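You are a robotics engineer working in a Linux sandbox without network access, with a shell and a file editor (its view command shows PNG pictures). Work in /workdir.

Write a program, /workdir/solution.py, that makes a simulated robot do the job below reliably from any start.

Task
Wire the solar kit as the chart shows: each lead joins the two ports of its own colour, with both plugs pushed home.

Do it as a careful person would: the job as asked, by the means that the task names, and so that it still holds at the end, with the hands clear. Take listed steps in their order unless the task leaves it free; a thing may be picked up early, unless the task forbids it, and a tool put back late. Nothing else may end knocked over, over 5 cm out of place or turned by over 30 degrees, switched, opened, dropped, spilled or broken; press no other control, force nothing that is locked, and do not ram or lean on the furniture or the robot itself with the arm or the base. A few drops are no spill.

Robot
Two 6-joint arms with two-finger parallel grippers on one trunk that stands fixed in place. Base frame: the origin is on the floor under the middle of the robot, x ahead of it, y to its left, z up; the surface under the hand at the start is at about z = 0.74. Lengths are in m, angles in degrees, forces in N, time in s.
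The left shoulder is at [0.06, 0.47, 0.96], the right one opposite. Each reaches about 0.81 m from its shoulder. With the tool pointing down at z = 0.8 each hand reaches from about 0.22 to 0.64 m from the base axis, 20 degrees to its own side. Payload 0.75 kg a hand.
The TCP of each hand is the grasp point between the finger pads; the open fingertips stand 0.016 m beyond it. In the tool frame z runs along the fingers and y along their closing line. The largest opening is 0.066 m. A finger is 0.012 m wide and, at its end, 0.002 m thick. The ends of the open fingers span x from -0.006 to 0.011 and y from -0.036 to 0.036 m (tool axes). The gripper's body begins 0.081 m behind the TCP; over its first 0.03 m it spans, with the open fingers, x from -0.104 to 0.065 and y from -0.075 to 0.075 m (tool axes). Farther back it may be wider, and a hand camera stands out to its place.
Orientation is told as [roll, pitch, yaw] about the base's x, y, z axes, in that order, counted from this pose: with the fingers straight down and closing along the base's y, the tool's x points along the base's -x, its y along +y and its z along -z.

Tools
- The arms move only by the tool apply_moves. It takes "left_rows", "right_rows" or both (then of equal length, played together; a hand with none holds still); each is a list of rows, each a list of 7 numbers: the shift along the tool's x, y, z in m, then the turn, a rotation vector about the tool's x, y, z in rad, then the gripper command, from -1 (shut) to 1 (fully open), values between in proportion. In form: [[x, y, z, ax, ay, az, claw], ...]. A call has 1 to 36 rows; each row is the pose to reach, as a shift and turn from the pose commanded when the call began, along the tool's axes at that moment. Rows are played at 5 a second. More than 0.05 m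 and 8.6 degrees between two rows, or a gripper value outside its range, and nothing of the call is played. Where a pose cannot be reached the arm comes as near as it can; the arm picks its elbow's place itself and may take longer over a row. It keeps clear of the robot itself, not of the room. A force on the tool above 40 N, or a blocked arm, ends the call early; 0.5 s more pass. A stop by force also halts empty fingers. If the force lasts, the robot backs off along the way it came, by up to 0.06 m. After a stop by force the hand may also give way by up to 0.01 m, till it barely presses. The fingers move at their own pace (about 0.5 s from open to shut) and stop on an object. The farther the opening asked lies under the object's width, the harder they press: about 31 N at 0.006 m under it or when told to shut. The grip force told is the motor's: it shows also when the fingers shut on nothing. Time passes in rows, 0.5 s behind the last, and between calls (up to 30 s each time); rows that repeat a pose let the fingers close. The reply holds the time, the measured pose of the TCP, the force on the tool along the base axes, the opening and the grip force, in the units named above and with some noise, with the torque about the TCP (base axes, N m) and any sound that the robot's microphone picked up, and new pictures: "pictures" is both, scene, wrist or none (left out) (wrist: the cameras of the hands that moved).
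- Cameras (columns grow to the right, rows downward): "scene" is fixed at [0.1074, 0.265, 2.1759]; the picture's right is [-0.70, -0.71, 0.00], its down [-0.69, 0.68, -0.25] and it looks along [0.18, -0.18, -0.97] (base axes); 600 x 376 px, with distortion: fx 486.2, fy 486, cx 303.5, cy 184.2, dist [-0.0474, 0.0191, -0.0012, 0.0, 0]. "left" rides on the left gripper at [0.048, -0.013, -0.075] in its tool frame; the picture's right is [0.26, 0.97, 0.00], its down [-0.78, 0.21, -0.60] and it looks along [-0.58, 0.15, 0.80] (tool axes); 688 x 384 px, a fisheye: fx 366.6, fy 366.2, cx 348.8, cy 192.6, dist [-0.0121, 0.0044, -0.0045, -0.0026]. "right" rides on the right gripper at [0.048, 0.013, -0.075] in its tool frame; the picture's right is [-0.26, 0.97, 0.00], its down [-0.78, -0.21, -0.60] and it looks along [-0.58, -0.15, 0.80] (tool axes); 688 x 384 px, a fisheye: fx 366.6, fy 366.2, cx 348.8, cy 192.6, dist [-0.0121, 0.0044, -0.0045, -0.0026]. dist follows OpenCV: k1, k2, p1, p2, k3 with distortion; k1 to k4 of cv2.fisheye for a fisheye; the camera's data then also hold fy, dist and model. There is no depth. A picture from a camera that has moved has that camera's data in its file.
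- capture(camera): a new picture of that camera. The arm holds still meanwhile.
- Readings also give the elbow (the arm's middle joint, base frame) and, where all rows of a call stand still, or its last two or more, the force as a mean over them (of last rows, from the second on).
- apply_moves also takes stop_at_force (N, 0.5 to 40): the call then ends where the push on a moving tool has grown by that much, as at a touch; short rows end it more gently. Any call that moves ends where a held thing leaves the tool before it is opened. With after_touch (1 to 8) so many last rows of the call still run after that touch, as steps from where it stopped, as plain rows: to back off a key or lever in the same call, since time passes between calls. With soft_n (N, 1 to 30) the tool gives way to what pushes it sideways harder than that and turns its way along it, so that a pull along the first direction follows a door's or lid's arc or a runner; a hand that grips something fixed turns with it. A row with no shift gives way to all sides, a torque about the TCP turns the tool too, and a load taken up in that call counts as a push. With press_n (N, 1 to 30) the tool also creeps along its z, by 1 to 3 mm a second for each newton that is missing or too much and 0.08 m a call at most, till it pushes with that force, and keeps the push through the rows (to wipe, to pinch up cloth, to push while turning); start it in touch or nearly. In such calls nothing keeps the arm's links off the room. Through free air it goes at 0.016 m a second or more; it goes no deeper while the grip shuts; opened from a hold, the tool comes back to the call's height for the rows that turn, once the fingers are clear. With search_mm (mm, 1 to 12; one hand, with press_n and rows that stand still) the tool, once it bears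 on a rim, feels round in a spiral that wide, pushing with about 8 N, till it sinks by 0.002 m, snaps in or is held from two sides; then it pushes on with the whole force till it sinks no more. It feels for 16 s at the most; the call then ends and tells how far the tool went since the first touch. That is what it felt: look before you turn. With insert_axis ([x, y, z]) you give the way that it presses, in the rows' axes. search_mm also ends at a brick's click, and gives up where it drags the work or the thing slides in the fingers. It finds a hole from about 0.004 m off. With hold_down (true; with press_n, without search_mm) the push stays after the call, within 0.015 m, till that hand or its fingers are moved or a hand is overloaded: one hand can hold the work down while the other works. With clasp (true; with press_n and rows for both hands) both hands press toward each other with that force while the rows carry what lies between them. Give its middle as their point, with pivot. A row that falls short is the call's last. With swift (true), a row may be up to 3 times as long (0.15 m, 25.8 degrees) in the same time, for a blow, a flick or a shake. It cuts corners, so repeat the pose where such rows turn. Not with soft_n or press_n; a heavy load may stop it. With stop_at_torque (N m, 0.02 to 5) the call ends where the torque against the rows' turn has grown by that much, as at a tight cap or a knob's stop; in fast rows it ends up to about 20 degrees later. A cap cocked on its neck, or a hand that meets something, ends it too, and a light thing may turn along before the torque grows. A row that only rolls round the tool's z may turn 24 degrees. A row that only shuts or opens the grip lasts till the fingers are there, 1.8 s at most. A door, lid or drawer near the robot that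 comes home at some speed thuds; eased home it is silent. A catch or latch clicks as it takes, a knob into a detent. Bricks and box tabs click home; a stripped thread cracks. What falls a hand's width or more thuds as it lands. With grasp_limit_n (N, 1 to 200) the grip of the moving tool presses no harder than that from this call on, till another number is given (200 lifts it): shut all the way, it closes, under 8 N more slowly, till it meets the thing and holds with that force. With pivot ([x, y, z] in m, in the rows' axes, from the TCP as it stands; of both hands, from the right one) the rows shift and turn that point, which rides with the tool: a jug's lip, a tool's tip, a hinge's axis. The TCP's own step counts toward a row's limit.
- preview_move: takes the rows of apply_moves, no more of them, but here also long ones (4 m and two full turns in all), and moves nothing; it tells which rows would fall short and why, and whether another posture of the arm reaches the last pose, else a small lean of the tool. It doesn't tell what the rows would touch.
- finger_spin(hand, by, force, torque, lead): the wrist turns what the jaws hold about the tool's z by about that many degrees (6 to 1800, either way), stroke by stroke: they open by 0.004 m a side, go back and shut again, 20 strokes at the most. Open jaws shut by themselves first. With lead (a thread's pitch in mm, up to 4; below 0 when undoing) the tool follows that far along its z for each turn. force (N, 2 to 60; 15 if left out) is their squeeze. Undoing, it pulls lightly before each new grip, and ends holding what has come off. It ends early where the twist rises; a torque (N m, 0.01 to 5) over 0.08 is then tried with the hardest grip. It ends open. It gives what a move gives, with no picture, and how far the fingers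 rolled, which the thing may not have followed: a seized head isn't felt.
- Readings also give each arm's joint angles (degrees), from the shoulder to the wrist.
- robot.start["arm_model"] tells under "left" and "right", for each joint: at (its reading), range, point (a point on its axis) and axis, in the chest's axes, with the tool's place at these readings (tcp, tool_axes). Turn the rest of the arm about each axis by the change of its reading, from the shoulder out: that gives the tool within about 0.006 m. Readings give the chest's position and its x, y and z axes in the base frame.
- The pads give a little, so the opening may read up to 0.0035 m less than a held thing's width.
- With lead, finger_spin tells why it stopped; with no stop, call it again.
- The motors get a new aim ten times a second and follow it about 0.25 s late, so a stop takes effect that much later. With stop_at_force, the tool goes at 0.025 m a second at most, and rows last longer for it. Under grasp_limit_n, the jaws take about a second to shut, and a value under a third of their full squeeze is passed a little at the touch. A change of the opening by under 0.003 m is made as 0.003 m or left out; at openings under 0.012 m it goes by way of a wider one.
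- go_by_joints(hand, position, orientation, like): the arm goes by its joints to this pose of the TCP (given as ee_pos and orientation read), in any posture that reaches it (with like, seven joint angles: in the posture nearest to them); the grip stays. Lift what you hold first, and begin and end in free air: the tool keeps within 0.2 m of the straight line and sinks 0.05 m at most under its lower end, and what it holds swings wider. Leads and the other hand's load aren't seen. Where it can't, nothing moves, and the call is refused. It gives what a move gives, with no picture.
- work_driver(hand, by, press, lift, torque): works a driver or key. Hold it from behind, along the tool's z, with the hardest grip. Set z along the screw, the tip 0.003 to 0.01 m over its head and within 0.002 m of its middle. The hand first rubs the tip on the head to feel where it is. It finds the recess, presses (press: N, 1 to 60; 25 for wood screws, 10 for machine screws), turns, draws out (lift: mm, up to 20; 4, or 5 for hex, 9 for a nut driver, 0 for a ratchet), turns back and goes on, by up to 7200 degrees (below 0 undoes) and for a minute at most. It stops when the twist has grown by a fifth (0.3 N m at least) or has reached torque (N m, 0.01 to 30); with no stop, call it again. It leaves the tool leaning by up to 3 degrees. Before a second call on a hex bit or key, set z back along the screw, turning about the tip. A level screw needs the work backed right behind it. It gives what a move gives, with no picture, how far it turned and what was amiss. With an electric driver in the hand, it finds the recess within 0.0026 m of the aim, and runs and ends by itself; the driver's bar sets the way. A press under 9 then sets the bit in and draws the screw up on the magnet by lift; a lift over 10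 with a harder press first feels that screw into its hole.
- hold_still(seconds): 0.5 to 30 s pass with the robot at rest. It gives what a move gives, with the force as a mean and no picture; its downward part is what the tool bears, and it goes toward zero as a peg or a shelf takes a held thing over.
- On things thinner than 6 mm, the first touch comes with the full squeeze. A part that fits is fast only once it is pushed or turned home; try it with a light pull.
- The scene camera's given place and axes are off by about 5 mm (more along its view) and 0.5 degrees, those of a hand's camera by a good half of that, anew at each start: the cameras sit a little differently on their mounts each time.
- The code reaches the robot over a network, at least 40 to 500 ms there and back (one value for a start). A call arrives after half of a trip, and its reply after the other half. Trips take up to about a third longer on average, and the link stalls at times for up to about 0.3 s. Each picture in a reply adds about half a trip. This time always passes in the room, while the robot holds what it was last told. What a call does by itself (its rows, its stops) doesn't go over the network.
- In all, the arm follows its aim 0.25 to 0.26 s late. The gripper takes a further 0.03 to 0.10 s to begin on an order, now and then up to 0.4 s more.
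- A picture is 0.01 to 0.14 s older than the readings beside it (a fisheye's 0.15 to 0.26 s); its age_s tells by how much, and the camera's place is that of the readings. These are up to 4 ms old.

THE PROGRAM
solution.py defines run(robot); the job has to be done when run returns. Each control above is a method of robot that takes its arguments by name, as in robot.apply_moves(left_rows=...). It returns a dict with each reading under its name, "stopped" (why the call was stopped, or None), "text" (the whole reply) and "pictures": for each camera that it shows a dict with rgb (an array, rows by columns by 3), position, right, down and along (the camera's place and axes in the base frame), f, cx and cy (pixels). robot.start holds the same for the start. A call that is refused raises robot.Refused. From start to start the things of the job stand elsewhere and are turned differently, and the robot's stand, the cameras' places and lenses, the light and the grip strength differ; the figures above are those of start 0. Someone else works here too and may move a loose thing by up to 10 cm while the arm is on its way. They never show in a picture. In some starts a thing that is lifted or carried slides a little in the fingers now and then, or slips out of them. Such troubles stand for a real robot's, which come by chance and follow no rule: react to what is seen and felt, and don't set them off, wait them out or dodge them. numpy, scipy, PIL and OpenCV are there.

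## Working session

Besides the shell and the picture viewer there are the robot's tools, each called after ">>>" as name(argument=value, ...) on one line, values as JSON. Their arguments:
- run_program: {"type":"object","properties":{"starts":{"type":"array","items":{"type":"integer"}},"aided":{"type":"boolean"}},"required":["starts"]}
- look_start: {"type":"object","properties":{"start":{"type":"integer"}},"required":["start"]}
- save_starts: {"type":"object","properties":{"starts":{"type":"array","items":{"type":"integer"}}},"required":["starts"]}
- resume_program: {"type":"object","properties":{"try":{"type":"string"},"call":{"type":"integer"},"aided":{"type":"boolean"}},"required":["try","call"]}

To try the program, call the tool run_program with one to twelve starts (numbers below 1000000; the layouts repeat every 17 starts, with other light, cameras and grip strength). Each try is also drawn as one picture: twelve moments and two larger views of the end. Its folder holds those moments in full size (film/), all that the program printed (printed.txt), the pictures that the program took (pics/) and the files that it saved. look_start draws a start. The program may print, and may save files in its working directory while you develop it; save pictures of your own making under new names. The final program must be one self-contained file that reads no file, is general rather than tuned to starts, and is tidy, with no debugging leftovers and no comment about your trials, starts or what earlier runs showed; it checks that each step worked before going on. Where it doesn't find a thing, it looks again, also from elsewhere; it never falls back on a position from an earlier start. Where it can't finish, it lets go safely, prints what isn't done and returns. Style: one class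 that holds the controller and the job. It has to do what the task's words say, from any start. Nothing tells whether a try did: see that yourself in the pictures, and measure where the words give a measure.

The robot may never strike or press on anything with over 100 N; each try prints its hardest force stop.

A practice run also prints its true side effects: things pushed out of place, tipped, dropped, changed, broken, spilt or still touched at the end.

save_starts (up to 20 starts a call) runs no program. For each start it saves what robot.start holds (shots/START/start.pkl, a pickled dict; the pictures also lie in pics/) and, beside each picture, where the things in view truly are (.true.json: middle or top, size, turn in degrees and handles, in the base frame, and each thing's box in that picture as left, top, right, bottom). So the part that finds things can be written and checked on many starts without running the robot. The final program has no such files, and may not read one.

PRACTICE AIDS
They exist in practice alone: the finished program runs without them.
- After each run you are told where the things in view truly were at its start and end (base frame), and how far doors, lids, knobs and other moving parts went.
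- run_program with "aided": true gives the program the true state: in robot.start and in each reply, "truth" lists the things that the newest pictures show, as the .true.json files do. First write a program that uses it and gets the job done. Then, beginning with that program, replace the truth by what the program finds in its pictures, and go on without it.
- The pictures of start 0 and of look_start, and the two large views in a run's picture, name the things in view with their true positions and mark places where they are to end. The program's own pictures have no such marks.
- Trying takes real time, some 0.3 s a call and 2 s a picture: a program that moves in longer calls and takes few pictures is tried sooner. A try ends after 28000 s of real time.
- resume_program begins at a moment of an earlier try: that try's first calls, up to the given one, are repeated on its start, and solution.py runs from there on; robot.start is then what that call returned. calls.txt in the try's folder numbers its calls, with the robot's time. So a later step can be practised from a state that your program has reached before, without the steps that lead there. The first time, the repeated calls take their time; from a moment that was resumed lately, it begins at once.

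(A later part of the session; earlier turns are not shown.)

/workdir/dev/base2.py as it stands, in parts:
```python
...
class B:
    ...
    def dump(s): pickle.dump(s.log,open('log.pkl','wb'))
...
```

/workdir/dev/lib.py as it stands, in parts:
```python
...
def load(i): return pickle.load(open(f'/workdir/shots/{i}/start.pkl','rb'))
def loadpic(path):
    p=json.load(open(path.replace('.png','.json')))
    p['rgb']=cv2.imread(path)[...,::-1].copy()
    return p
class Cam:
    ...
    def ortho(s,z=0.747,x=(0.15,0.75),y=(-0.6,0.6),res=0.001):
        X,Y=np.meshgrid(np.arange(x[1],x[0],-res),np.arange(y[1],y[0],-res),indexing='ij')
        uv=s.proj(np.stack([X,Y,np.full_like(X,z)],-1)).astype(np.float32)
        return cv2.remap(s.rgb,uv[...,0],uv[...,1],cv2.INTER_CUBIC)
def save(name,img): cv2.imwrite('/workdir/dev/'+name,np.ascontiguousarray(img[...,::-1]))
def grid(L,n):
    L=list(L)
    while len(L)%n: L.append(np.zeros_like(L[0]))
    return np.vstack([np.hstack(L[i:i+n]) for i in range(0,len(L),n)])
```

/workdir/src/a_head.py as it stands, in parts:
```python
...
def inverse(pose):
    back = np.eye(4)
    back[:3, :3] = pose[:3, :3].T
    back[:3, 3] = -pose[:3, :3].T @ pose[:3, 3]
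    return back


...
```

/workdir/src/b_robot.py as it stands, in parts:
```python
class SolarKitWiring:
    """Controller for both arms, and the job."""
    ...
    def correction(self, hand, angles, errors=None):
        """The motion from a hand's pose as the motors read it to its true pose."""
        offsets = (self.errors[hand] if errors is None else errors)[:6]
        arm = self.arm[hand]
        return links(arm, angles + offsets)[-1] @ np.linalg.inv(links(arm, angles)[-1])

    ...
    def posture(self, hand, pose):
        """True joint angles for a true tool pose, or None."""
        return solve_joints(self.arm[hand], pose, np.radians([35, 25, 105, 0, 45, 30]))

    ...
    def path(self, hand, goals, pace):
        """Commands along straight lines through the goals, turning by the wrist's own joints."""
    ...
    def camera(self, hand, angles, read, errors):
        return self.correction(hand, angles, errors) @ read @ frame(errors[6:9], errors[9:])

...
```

View /workdir/start0/pics/000_scene.png

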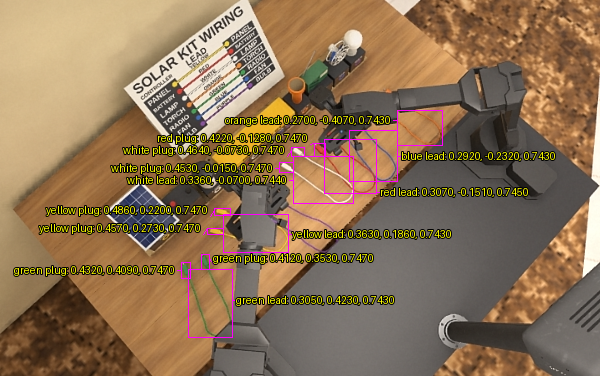

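View /workdir/runs/005_start3/film.png

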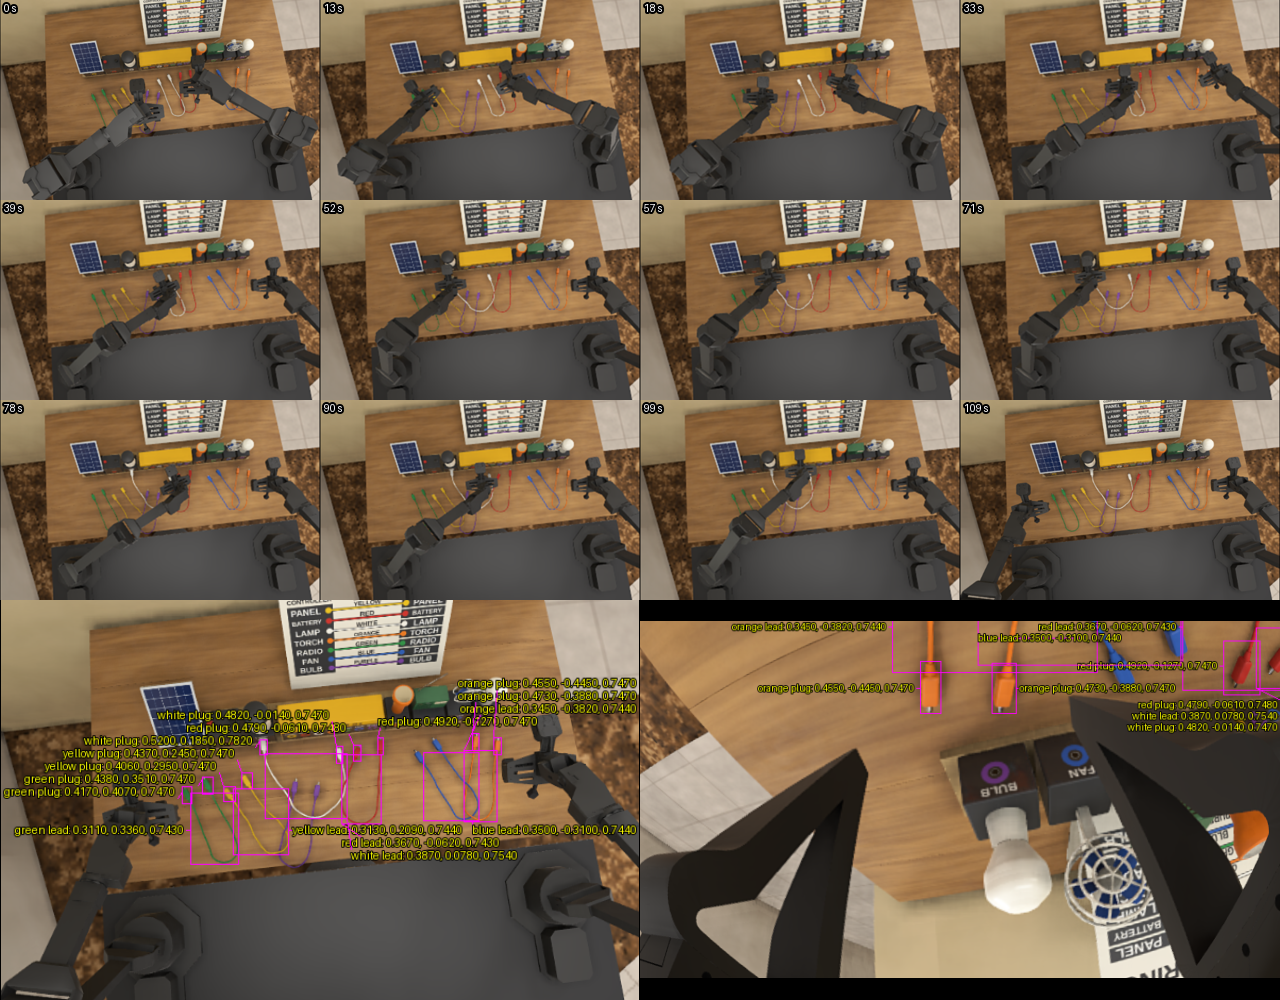

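```bash
cd /workdir && ls runs/005_start3/pics | grep png | tr '\n' ' '; cat runs/005_start3/printed.txt | cut -c1-220; cat shots/3/pics/*left*.true.json | head -c 2500
```

```text
000_left.png 000_right.png 000_scene.png 002_left.png 003_right.png 006_left.png 007_right.png 010_left.png 011_right.png 014_left.png 015_right.png 017_left.png 018_right.png 021_left.png 022_right.png 025_left.png 026_right.png 030_left.png 033_left.png 036_left.png 038_left.png 042_left.png 054_left.png 057_left.png 059_left.png 062_left.png 065_left.png 068_left.png 070_left.png 074_left.png 077_left.png 079_left.png 082_left.png cal 35 l t 2.9 P [360.  329.2 919.8] miss [0.  0.8 0.2] [ 0.6 -0.3 -0.1] F [4.8, -3.9, 1.0] op 0.0661 0.0 
cal 35 r t 2.9 P [ 359.4 -327.   919.3] miss [ 0.6 -3.   0.7] [-0.5 -0.6  0.5] F [8.5, 6.1, -0.9] op 0.0661 0.0 ['taken']
cal 24 l t 7.5 P [415.1 398.4 867.3] miss [4.9 1.6 2.7] [ 0.6 -0.6 -0.4] F [-7.1, 1.8, 2.4] op 0.0661 0.1 
cal 25 r t 7.5 P [448.1 -51.7 863.4] miss [ 1.9  1.7 -3.4] [-0.5 -0.3  0.5] F [-8.4, -14.9, 1.5] op 0.0661 0.1 ['taken']
cal 17 l t 13.2 P [429.  301.  841.3] miss [ 1.  -1.  -1.3] [ 0.4 -0.1 -0.4] F [-5.4, 3.2, 4.6] op 0.0661 0.0 
cal 37 r t 13.2 P [ 420.3 -100.6  830.1] miss [-0.3  0.6  9.9] [ 0.6 -0.3  0.2] F [10.4, 12.9, -4.5] op 0.0661 0.1 ['taken']
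cal 44 l t 18.3 P [418.6 239.9 881.2] miss [ 1.4  0.1 -1.2] [ 0.5  0.  -0.1] F [-4.1, 7.5, 0.6] op 0.0661 0.1 
cal 34 r t 18.3 P [ 440.3 -161.4  843.6] miss [-0.3  1.4  6.4] [ 0.3 -0.7  0.5] F [7.8, 9.4, -5.7] op 0.0661 0.1 ['taken']
cal 39 l t 22.8 P [439.3 160.8 850.5] miss [ 0.7 -0.8 -0.5] [ 0.  -0.1 -0.3] F [-5.0, 6.5, 2.9] op 0.0661 0.0 
cal 40 r t 22.8 P [ 419.3 -236.2  875.2] miss [ 0.7 -3.8  4.8] [-0.1 -0.6 -0.3] F [7.3, 9.9, -6.7] op 0.0661 0.0 ['taken']
cal 39 l t 27.6 P [417.8  99.9 841.4] miss [ 2.2  0.1 -1.4] [ 0.1 -0.2  0. ] F [-6.9, 6.8, 1.3] op 0.0661 0.0 
cal 13 r t 27.6 P [ 430.6 -297.7  836.9] miss [-0.6 -2.3  3.1] [-0.2 -0.8  0.2] F [7.9, 6.4, -6.3] op 0.0661 0.0 ['taken']
cal 24 l t 33.1 P [449.2  50.4 861.5] miss [ 0.8 -0.4 -1.5] [ 0.2 -0.3 -0.2] F [-7.4, 12.1, 1.1] op 0.0661 0.0 
cal 21 r t 33.1 P [ 420.  -396.1  864.9] miss [ 0.  -3.9  5.1] [-0.9 -0.7 -0.3] F [9.4, 4.4, -5.5] op 0.0661 0.1 ['taken']
49 [0.5361 0.     0.7838] -0.7094738040875261 [('yellow', np.float64(379.6), 4), ('red', np.float64(271.4), 5), ('white', np.float64(179.6), 4), ('yellow', np.float64(102.5), 4), ('red', np.float64(66.4), 3), ('white', n
     [ 1.011  -0.2809  0.1905 -0.7097 -2.1405  0.2628] [ 1.0856  0.3345 -4.1315] [-0.2251  0.122   0.0681]
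     [-1.1088 -0.4213  0.0331  0.8674  2.4304  1.3985] [-0.5656  1.6814  2.0232] [0.0408 0.1974 0.18  ]
hover 12 l t 39.0 P [433.4  38.  803.2] miss [ 0.5 -2.3 -2.2] [-0.3 -0.2 -0.4] F [-8.2, 11.9, 4.3] op 0.0361 0.1 
near l t 41.3 P [450.7  40.4 775. ] miss [ 0.5  1.2 -0.3] [ 0.1 -0.3  0.1] F [-7.7, 11.8, 4.9] op 0.0361 0.0 
down l t 43.0 P [460.   44.1 760. ] miss [ 1.   0.9 -0. ] [0.3 0.1 0. ] F [-8.5, 11.3, 4.9] op 0.0361 0.1 
shut l t 45.3 P [460.7  43.7 760. ] miss [0.3 1.3 0. ] [0.2 0.3 0.1] F [-6.2, 8.5, 4.8] op 0.0129 33.4 
hold [-0.0027  0.      0.013 ]
standoff 25 l t 49.5 P [466.1 180.6 796.6] miss [-0.9  0.1  0.2] [0.4 0.3 0.3] F [-6.2, 5.6, 4.1] op 0.0129 33.5 
d 0.032 l t 51.9 P [486.  177.8 796.4] miss [2.2 2.7 0.4] [0.5 0.1 0.2] F [-7.5, 7.3, 3.2] op 0.0129 33.2 
d 0.014 l t 53.5 P [506.3 179.9 795.7] miss [-0.2  0.3  1.2] [-0.2  0.  -0. ] F [-8.1, 7.2, 2.8] op 0.0129 33.1 
push 0.009 l t 55.9 P [511.1 180.3 796.9] miss [ 0.  -0.1 -0.1] [-0.2  0.1  0.1] F [-7.2, 5.8, 3.0] op 0.0129 33.5 
push 0.006 l t 57.3 P [513.4 179.7 796.8] miss [ 0.7  0.4 -0. ] [-0.2  0.1  0.1] F [-9.0, 7.2, 4.0] op 0.0129 33.8 
push 0.003 l t 58.8 P [515.2 178.8 795.6] miss [2.  1.3 1.2] [-0.3 -0.1  0.2] F [-10.9, 7.3, 3.9] op 0.0129 33.1 
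push 0.000 l t 60.3 P [516.1 178.5 794.9] miss [4.  1.5 1.9] [-0.4 -0.2  0.1] F [-12.7, 7.6, 3.5] op 0.0129 33.2 
push -0.003 l t 61.7 P [518.5 178.2 795.1] miss [4.6 1.8 1.7] [-0.4 -0.3 -0.1] F [-16.9, 11.3, 6.4] op 0.0129 33.3 
push -0.006 l t 63.2 P [520.8 178.3 795. ] miss [5.3 1.7 1.8] [-0.5 -0.4 -0.1] F [-17.0, 10.9, 6.4] op 0.0129 33.3 
push -0.009 l t 64.7 P [522.7 178.2 794.8] miss [6.4 1.7 2. ] [-0.7 -0.5  0. ] F [-21.1, 13.4, 8.1] op 0.0129 33.1 ['heard: snap']
push -0.012 l t 66.1 P [522.9 177.9 794.4] miss [9.2 2.  2.4] [-0.8 -0.8  0.1] F [-24.8, 15.0, 12.6] op 0.0129 33.0 
push -0.015 l t 67.4 P [522.8 178.2 794.5] miss [12.3  1.7  2.3] [-1.2 -1.   0.1] F [-3.7, 2.8, 2.7] op 0.0129 33.0 ['stops so far: 1, the hardest at 40 N', 'stopped in row 3 (left hand): the force on the tool passed its
open l t 71.1 P [522.4 178.1 794.7] miss [12.8  1.7  2.1] [-1.2 -1.1 -0.1] F [-1.6, 1.8, 0.1] op 0.0297 0.2 ['stops so far: 1, the hardest at 40 N']
back l t 73.5 P [491.6 182.4 823.7] miss [-1.5 -2.   8.1] [-0.5 -0.4 -0. ] F [9.6, -7.6, -7.1] op 0.0297 0.0 ['stops so far: 1, the hardest at 40 N']
[('white plug', [0.52, 0.185, 0.782], -89.0, 90), ('white plug', [0.482, -0.014, 0.747], -81.0, 90)] home [0.5229 0.18   0.7838]
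hover -8 l t 77.9 P [455.1 -17.9 802.7] miss [-3.4 -3.  -1.7] [-0.8  0.5 -0.2] F [-10.1, 16.6, 3.3] op 0.0358 0.0 ['stops so far: 1, the hardest at 40 N']
near l t 79.9 P [461.1 -17.3 790.2] miss [  8.1   2.1 -15.5] [0.2 0.5 0.4] F [2.8, -5.9, 2.1] op 0.0358 0.1 ['left hand out of reach, approached as far as the arm can: row 2 (row 2: joint 2 at its end (1 is at the should
down l t 81.2 P [463.  -16.2 784.9] miss [ 16.    4.2 -24.9] [0.4 0.3 0.4] F [2.4, -3.5, 2.5] op 0.0358 0.0 ['left hand out of reach, approached as far as the arm can: row 2 (row 2: joint 2 at its end (1 is at the should
shut l t 83.3 P [462.1 -15.6 781.5] miss [ 16.9   3.6 -21.5] [0.3 0.  0.5] F [4.8, -7.5, 0.6] op 0.0 26.0 ['stops so far: 1, the hardest at 40 N']
hold [-0.0192  0.      0.0343]
standoff 18 l t 87.6 P [453.9  38.6 797.8] miss [-7.5 -6.6 20.1] [-0.2 -0.9 -0.9] F [-6.9, 10.3, 3.1] op 0.0 26.2 ['stops so far: 1, the hardest at 40 N']
d 0.032 l t 90.2 P [466.7  29.4 816.4] miss [2.6 2.5 1.5] [ 0.3 -0.3  0.4] F [-3.6, 5.5, 2.1] op 0.0 26.3 ['stops so far: 1, the hardest at 40 N']
d 0.014 l t 91.8 P [487.8  30.  819.4] miss [-0.5  1.7 -1.5] [0.2 0.2 0.2] F [-8.7, 13.8, 2.6] op 0.0 25.6 ['stops so far: 1, the hardest at 40 N']
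search l t 98.8 P [524.4  27.6 817.3] miss [-23.    4.    0.6] [-1.  -1.6  0.8] F [6.4, -7.5, 0.9] op 0.0 1.2 ['the left tool went since the first touch: [0.0003, -0.0027, -0.0025]', 'stops so far: 2, the hardest at 40 N
open l t 102.1 P [524.   27.4 817.1] miss [-22.7   4.1   0.7] [-1.  -1.7  0.9] F [-2.8, 4.1, -0.7] op 0.03 0.1 ['stops so far: 2, the hardest at 40 N']
back l t 104.7 P [474.2  31.9 844.5] miss [-2.9 -0.1  8.4] [-0.9 -0.3 -0. ] F [9.0, -12.1, -5.0] op 0.03 0.0 ['stops so far: 2, the hardest at 40 N']
[('white plug', [0.52, 0.185, 0.782], -89.0, 90), ('white plug', [0.482, -0.014, 0.747], -81.0, 90)] home [0.5205 0.0313 0.7836]
{"time_s": 0.0, "things": [{"name": "yellow lead", "centre": [0.313, 0.209, 0.744], "corners": [[0.237, 0.201, 0.746], [0.257, 0.15, 0.744], [0.416, 0.235, 0.747], [0.387, 0.284, 0.747]], "top_z": 0.747, "box": [374, -9, 453, 141]}, {"name": "yellow plug", "centre": [0.406, 0.295, 0.747], "size": [0.014, 0.014, 0.05], "yaw": -60.0, "tilt": 90, "foot_top_z": [0.74, 0.754], "box": [445, 129, 460, 159]}, {"name": "yellow plug", "centre": [0.437, 0.245, 0.747], "size": [0.014, 0.014, 0.05], "yaw": -65.0, "tilt": 90, "foot_top_z": [0.74, 0.754], "box": [404, 138, 417, 170]}, {"name": "red lead", "centre": [0.364, -0.097, 0.744], "corners": [[0.29, -0.07, 0.742], [0.29, -0.124, 0.742], [0.469, -0.127, 0.747], [0.462, -0.071, 0.747]], "top_z": 0.747, "box": [130, -24, 209, 111]}, {"name": "red plug", "centre": [0.485, -0.073, 0.747], "size": [0.014, 0.014, 0.05], "yaw": -94.0, "tilt": 90, "foot_top_z": [0.74, 0.754]}, {"name": "red plug", "centre": [0.492, -0.128, 0.747], "size": [0.014, 0.014, 0.05], "yaw": -91.0, "tilt": 90, "foot_top_z": [0.74, 0.754]}, {"name": "white lead", "centre": [0.351, -0.022, 0.744], "corners": [[0.272, -0.017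, 0.743], [0.284, -0.068, 0.746], [0.458, -0.019, 0.747], [0.439, 0.038, 0.747]], "top_z": 0.747, "box": [173, -29, 271, 124]}, {"name": "white plug", "centre": [0.461, 0.045, 0.747], "size": [0.014, 0.014, 0.05], "yaw": -71.0, "tilt": 90, "foot_top_z": [0.74, 0.754], "box": [255, 120, 269, 153]}, {"name": "white plug", "centre": [0.479, -0.012, 0.747], "size": [0.014, 0.014, 0.05], "yaw": -72.0, "tilt": 90, "foot_top_z": [0.74, 0.754]}, {"name": "orange lead", "centre": [0.345, -0.382, 0.744], "corners": [[0.263, -0.38, 0.745], [0.433, -0.439, 0.747], [0.452, -0.381, 0.747], [0.288, -0.331, 0.745]], "top_z": 0.747, "box": [-14, -47, 64, 99]}, {"name": "orange plug", "centre": [0.473, -0.388, 0.747], "size": [0.014, 0.014, 0.05], "yaw": -107.0, "tilt": 90, "foot_top_z": [0.74, 0.754], "box": [19, 84, 33, 111]}, {"name": "orange plug", "centre": [0.455, -0.445, 0.747], "size": [0.014, 0.014, 0.05], "yaw": -107.0, "tilt": 90, "foot_top_z": [0.74, 0.754], "box": [-2, 70, 13, 100]}, {"name": "green lead", "centre": [0.311, 0.336, 0.743], "corners": [[0.231, 0.338, 0.742], [0.245, 0.287, 0.742], [0.417, 0.343, 0.747], [0.396, 0.399, 0.747]], "top_z": 0.747, "box": [469, 18, 548, 160]}, {"name": "green plug", "centre": [0.417, 0.407, 0.747], "size": [0.014, 0.014, 0.05], "yaw": -70.0, "tilt": 90, "foot_top_z": [0.74, 0.754], "box": [50
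```

```bash
cd /workdir/dev && python -c "
from lib import *
L=[loadpic(f'/workdir/runs/005_start3/pics/{n:03d}_left.png')['rgb'] for n in (30,33,36,38,42,54,57,59)]
save('o.png',grid(L,2))
"; cat /workdir/runs/005_start3/pics/030_left.json
```

```text
{"position": [0.3662, 0.0093, 0.8341], "right": [-0.5552, 0.8246, -0.1087], "down": [0.2166, 0.2695, 0.9384], "along": [0.803, 0.4974, -0.3283], "f": 366.6, "cx": 348.8, "cy": 192.6, "fy": 366.2, "dist": [-0.0121, 0.0044, -0.0045, -0.0026], "model": "fisheye", "age_s": 0.187}
```

View /workdir/dev/o.png

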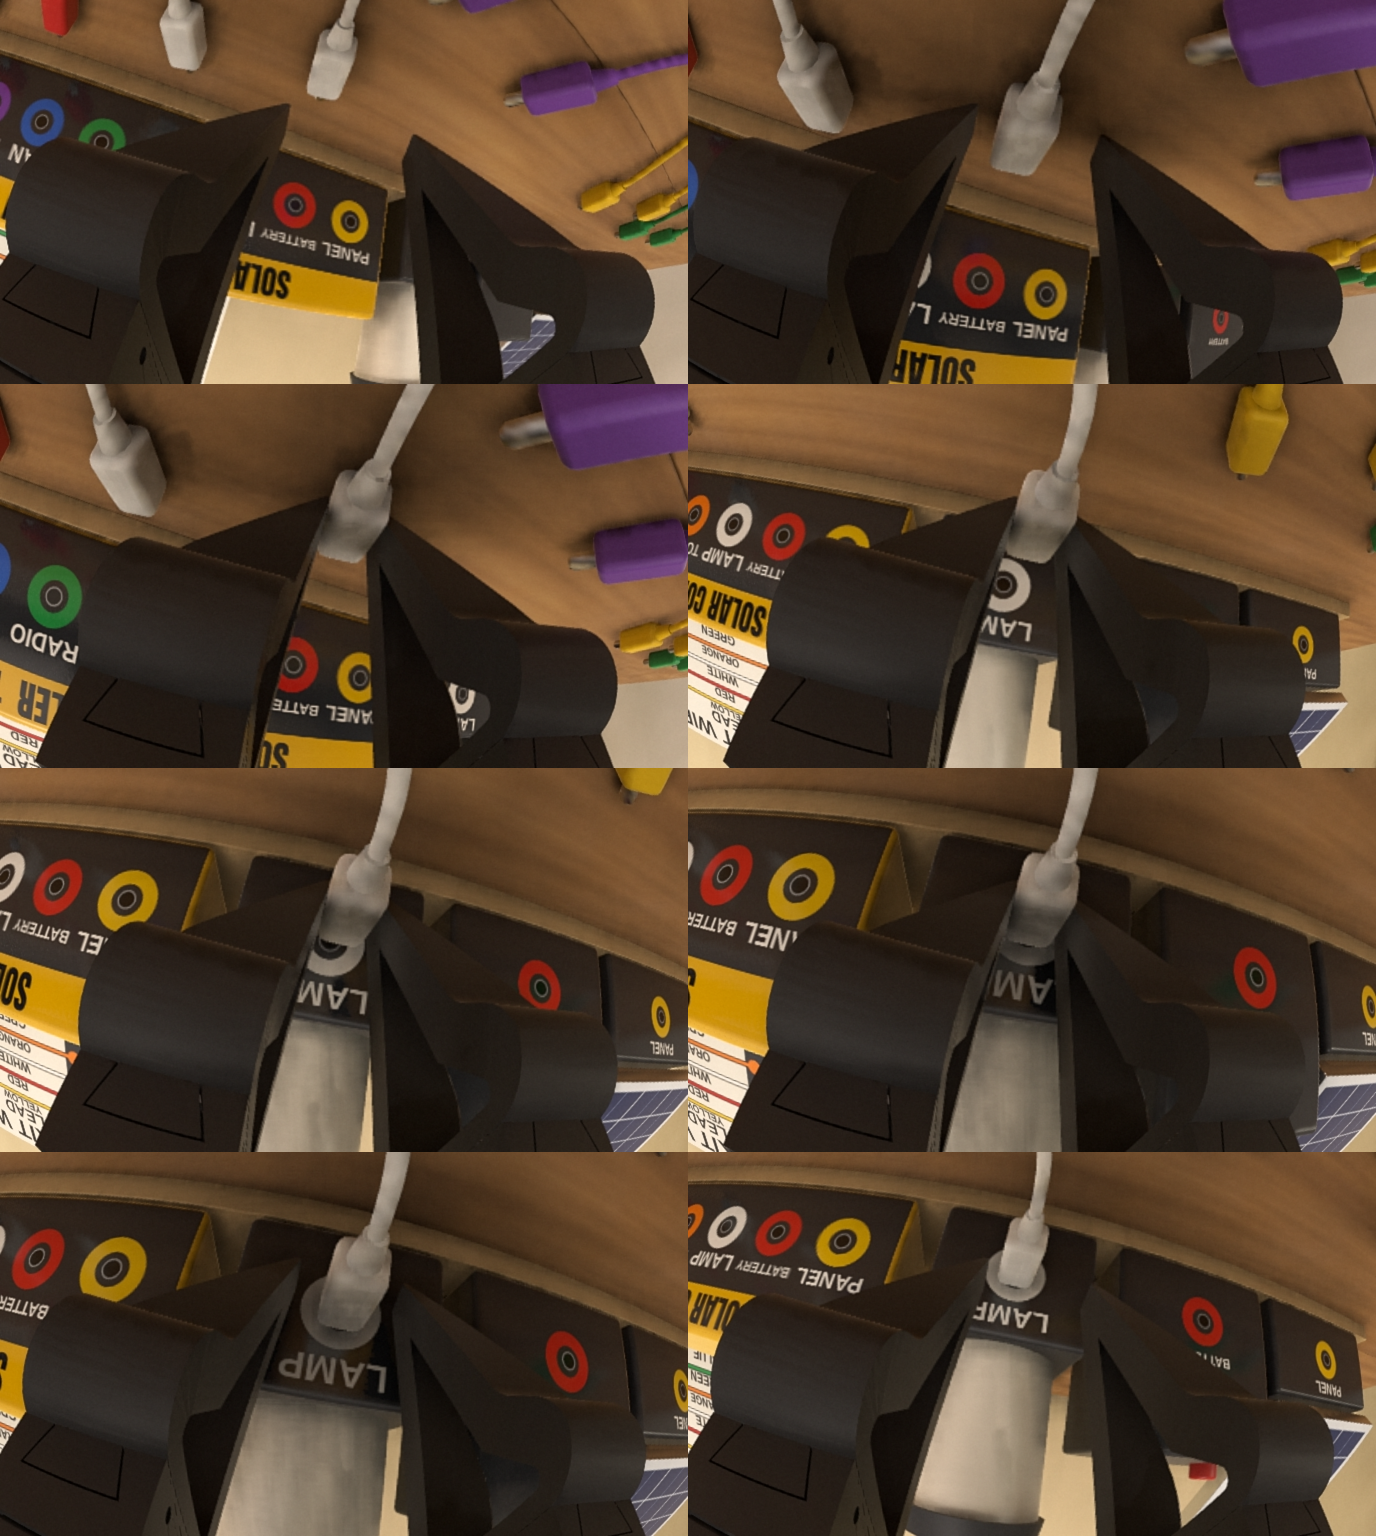

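```bash
cd /workdir/dev && ls ../shots/3/pics && cat > colstat.py <<'E'
from lib import *
import glob
rows=[]
for i in range(37):
    s=load(i)
    for hand in ('left','right'):
        f=glob.glob(f'../shots/{i}/pics/*{hand}*.true.json')[0]; T=json.load(open(f))['things']
        p=s['pictures'][hand]; c=Cam(p); rgb=p['rgb'].astype(float)
        o=c.ortho(0.74,(0.27,0.48),(-0.45,0.45),0.003).reshape(-1,3).astype(float); o=o[o.sum(1)>60]
        wood=np.median(o,0)
        for t in T:
            if t['name'].endswith('plug') and 'box' in t:
                l,tp,r,b=t['box']; u,v=int(round((l+r)/2)),int(round((tp+b)/2))
                if 5<u<683 and 5<v<379:
                    col=np.median(rgb[v-2:v+3,u-1:u+2].reshape(-1,3),0)
                    rows.append((i,hand,t['name'].split()[0],col,wood))
pickle.dump(rows,open('colstat.pkl','wb'))
for name in ['white','yellow','orange','red','green','blue','purple','wood']:
    C=np.array([r[3] for r in rows if r[2]==name]) if name!='wood' else np.array([r[4] for r in rows])
    if not len(C): continue
    C=C[C.max(1)>50]
    hsv=cv2.cvtColor(np.float32(C[None]),cv2.COLOR_RGB2HSV)[0]; hsv[:,0]=(hsv[:,0]+30)%360-30
    print(name,len(C),[np.round(np.percentile(hsv[:,k],[1,10,50,90,99]),2).tolist() for k in range(3)])
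img=np.full((900,1400,3),128,np.uint8)
def pos(c):
    l=np.log(np.array(c)+4); return int(500+(l[0]-l[1])*450), int(650+(l[2]-l[1])*260)
for r in rows:
    if r[3].max()>50: cv2.circle(img,pos(r[3]),3,tuple(int(x) for x in r[3]),-1)
    cv2.circle(img,pos(r[4]),4,(0,0,0),1)
save('o.png',img)
E
python colstat.py
```

```text
000_left.json
000_left.png
000_left.true.json
000_right.json
000_right.png
000_right.true.json
000_scene.json
000_scene.png
000_scene.true.json
white 124 [[0.0, 30.0, 42.0, 60.0, 173.64], [0.0, 0.01, 0.09, 0.17, 0.25], [169.84, 201.3, 234.5, 255.0, 255.0]]
yellow 135 [[41.03, 43.36, 45.55, 47.93, 50.07], [0.72, 0.78, 0.84, 0.87, 0.88], [173.02, 187.0, 226.0, 254.6, 255.0]]
orange 57 [[20.96, 22.17, 23.82, 27.4, 32.43], [0.45, 0.64, 0.79, 0.9, 0.94], [127.6, 147.2, 209.0, 238.8, 255.0]]
red 141 [[2.13, 2.86, 4.03, 5.29, 6.05], [0.69, 0.72, 0.76, 0.8, 0.83], [134.4, 156.0, 186.0, 227.0, 250.8]]
green 89 [[103.68, 124.66, 128.7, 133.19, 134.64], [0.43, 0.56, 0.59, 0.62, 0.63], [65.92, 109.2, 133.0, 160.0, 169.12]]
blue 4 [[219.16, 219.27, 220.03, 220.66, 220.71], [0.59, 0.59, 0.6, 0.63, 0.65], [142.0, 142.0, 162.0, 183.4, 183.94]]
wood 550 [[27.0, 28.39, 30.0, 32.16, 35.06], [0.49, 0.51, 0.55, 0.59, 0.63], [116.0, 143.0, 167.0, 196.0, 221.0]]
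```

View /workdir/dev/o.png

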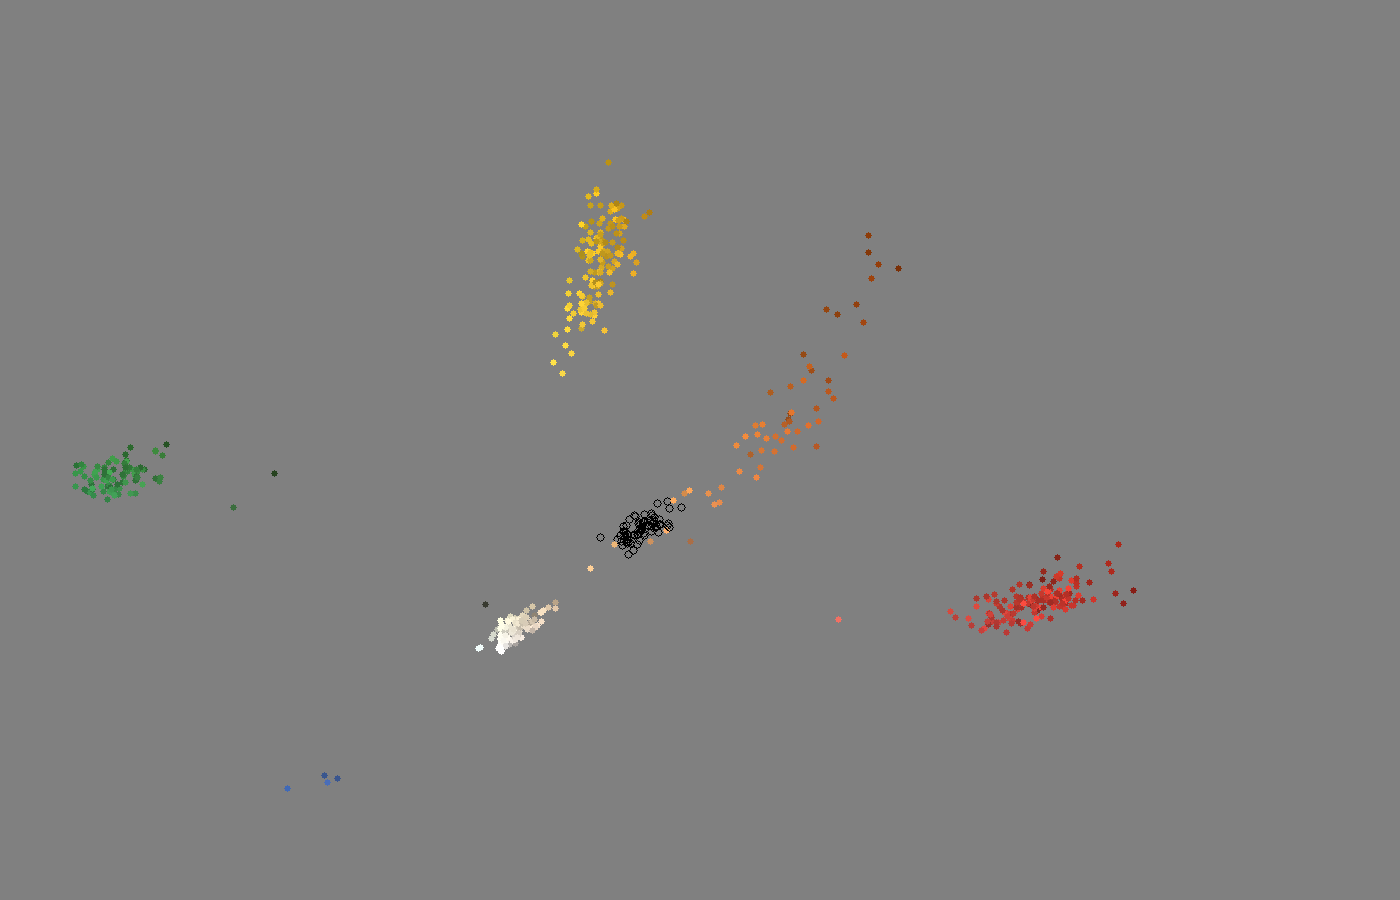

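```bash
cd /workdir/dev && cat > t.py <<'E'
from lib import *
import glob
rows=pickle.load(open('colstat.pkl','rb'))
bad=sorted({(r[0],r[1]) for r in rows if r[2]=='orange' and np.log((r[3][0]+4)/(r[3][1]+4))<0.52})
print(bad)
L=[]
for i,hand in bad[:12]:
    c=Cam(load(i)['pictures'][hand]); o=c.ortho(0.747,(0.2,0.6),(-0.15,-0.55)[::-1],0.001); cv2.putText(o,f'{i}{hand}',(5,20),0,0.6,(0,255,255),2); L.append(o)
save('o.png',grid(L,4))
E
python t.py
```

```text
[(4, 'right'), (11, 'right'), (19, 'right'), (21, 'right'), (24, 'right'), (25, 'right'), (26, 'right'), (36, 'right')]
```

View /workdir/dev/o.png

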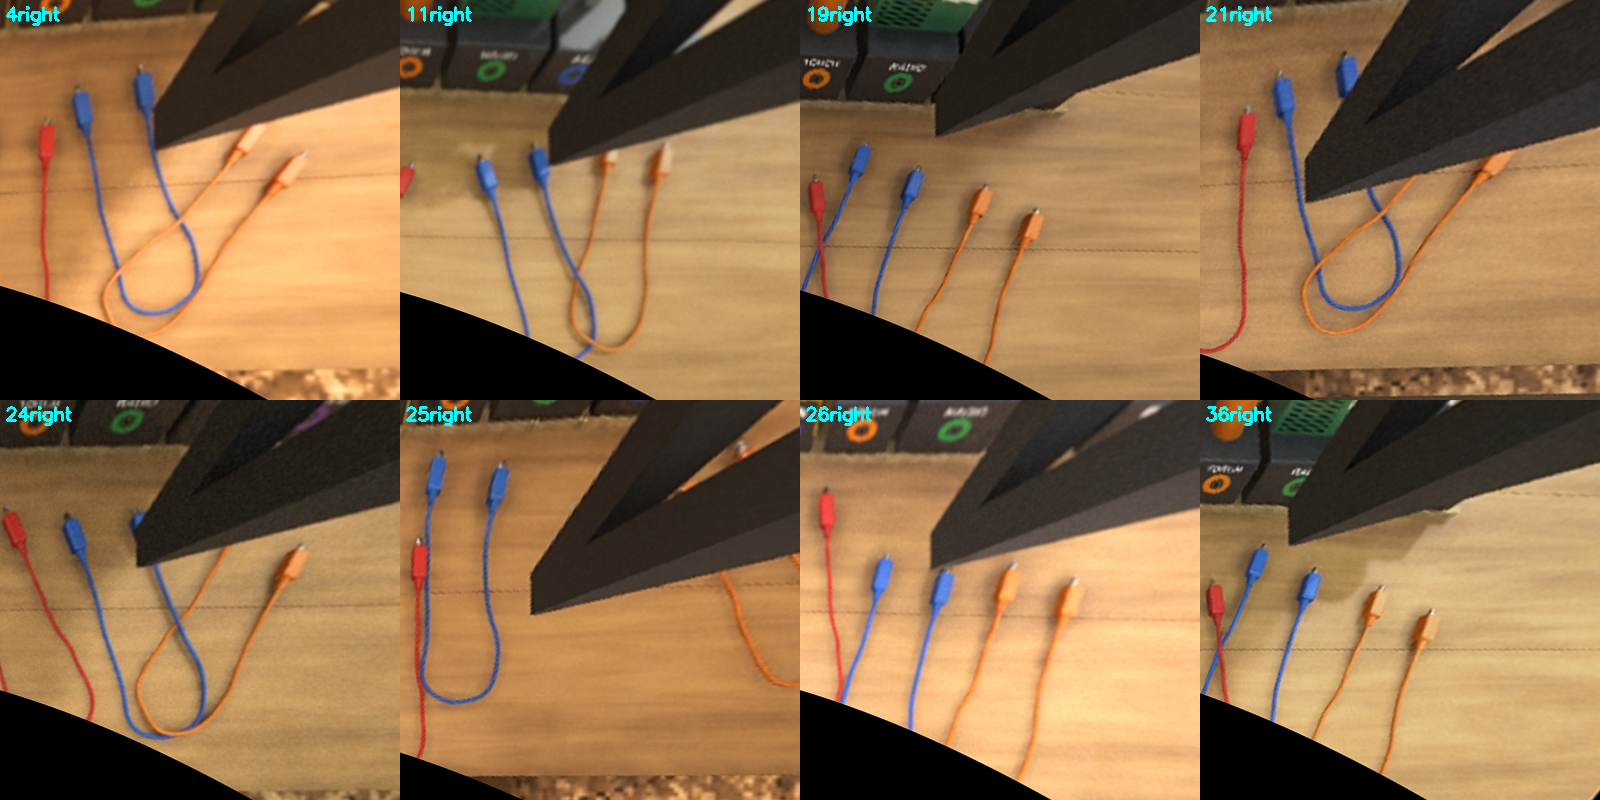

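```bash
cd /workdir/dev && cat > fitdev.py <<'E'
import sys; sys.path.insert(0,'/workdir')
from lib import *
src=open('/workdir/src/a_head.py').read()+open('/workdir/src/b_robot.py').read(); exec(src)
from itertools import product
class Fake:
    def __init__(s,i): s.start=load(i)
def view_of(w,hand,path):
    p=loadpic(path); read=np.eye(4); read[:3,:3]=Rotation.from_matrix(np.array([p['right'],p['down'],p['along']]).T).as_matrix(); read[:3,3]=p['position']
    p0=w.robot.start['pictures'][hand]; r0=np.eye(4); r0[:3,:3]=Rotation.from_matrix(np.array([p0['right'],p0['down'],p0['along']]).T).as_matrix(); r0[:3,3]=p0['position']
    mount=inverse(w.aim[hand])@r0; tool=read@inverse(mount); q=w.posture(hand,tool)
    v=Record(hand=hand,rgb=p['rgb'].astype(np.float32),read=read,joints=q,lens=np.r_[np.flip(p['dist']),1.0],focal=np.array([p['f'],p['fy']]),middle=np.array([p['cx'],p['cy']]))
    v.pose=w.camera(hand,q,read,w.errors[hand]); v.tool=w.correction(hand,q)@tool
    return v
w=SolarKitWiring(Fake(3))
w.errors['left']=np.r_[np.radians([1.011,-0.2809,0.1905,-0.7097,-2.1405,0.2628]),np.array([1.0856,0.3345,-4.1315])/1000,np.radians([-0.2251,0.122,0.0681])]
V={n:view_of(w,'left',f'/workdir/runs/005_start3/pics/{n:03d}_left.png') for n in (30,33,36,38,42,54,57,59,62,65,68,70)}
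E
python -c "
exec(open('fitdev.py').read())
L=[]
for n,box in ((30,(480,30,688,150)),(33,(460,0,688,130)),(33,(480,110,688,230)),(36,(250,50,450,200)),(38,(250,50,450,200)),(57,(250,50,450,200))):
    l,t,r,b=box; im=V[n].rgb[t:b,l:r].astype(np.uint8); L.append(cv2.resize(im,(780,int(780*(b-t)/(r-l))),interpolation=cv2.INTER_CUBIC)[:450]); L[-1]=np.pad(L[-1],((0,450-len(L[-1])),(0,0),(0,0)))
save('o.png',grid(L,2))
"
```

```text
(no output)
```

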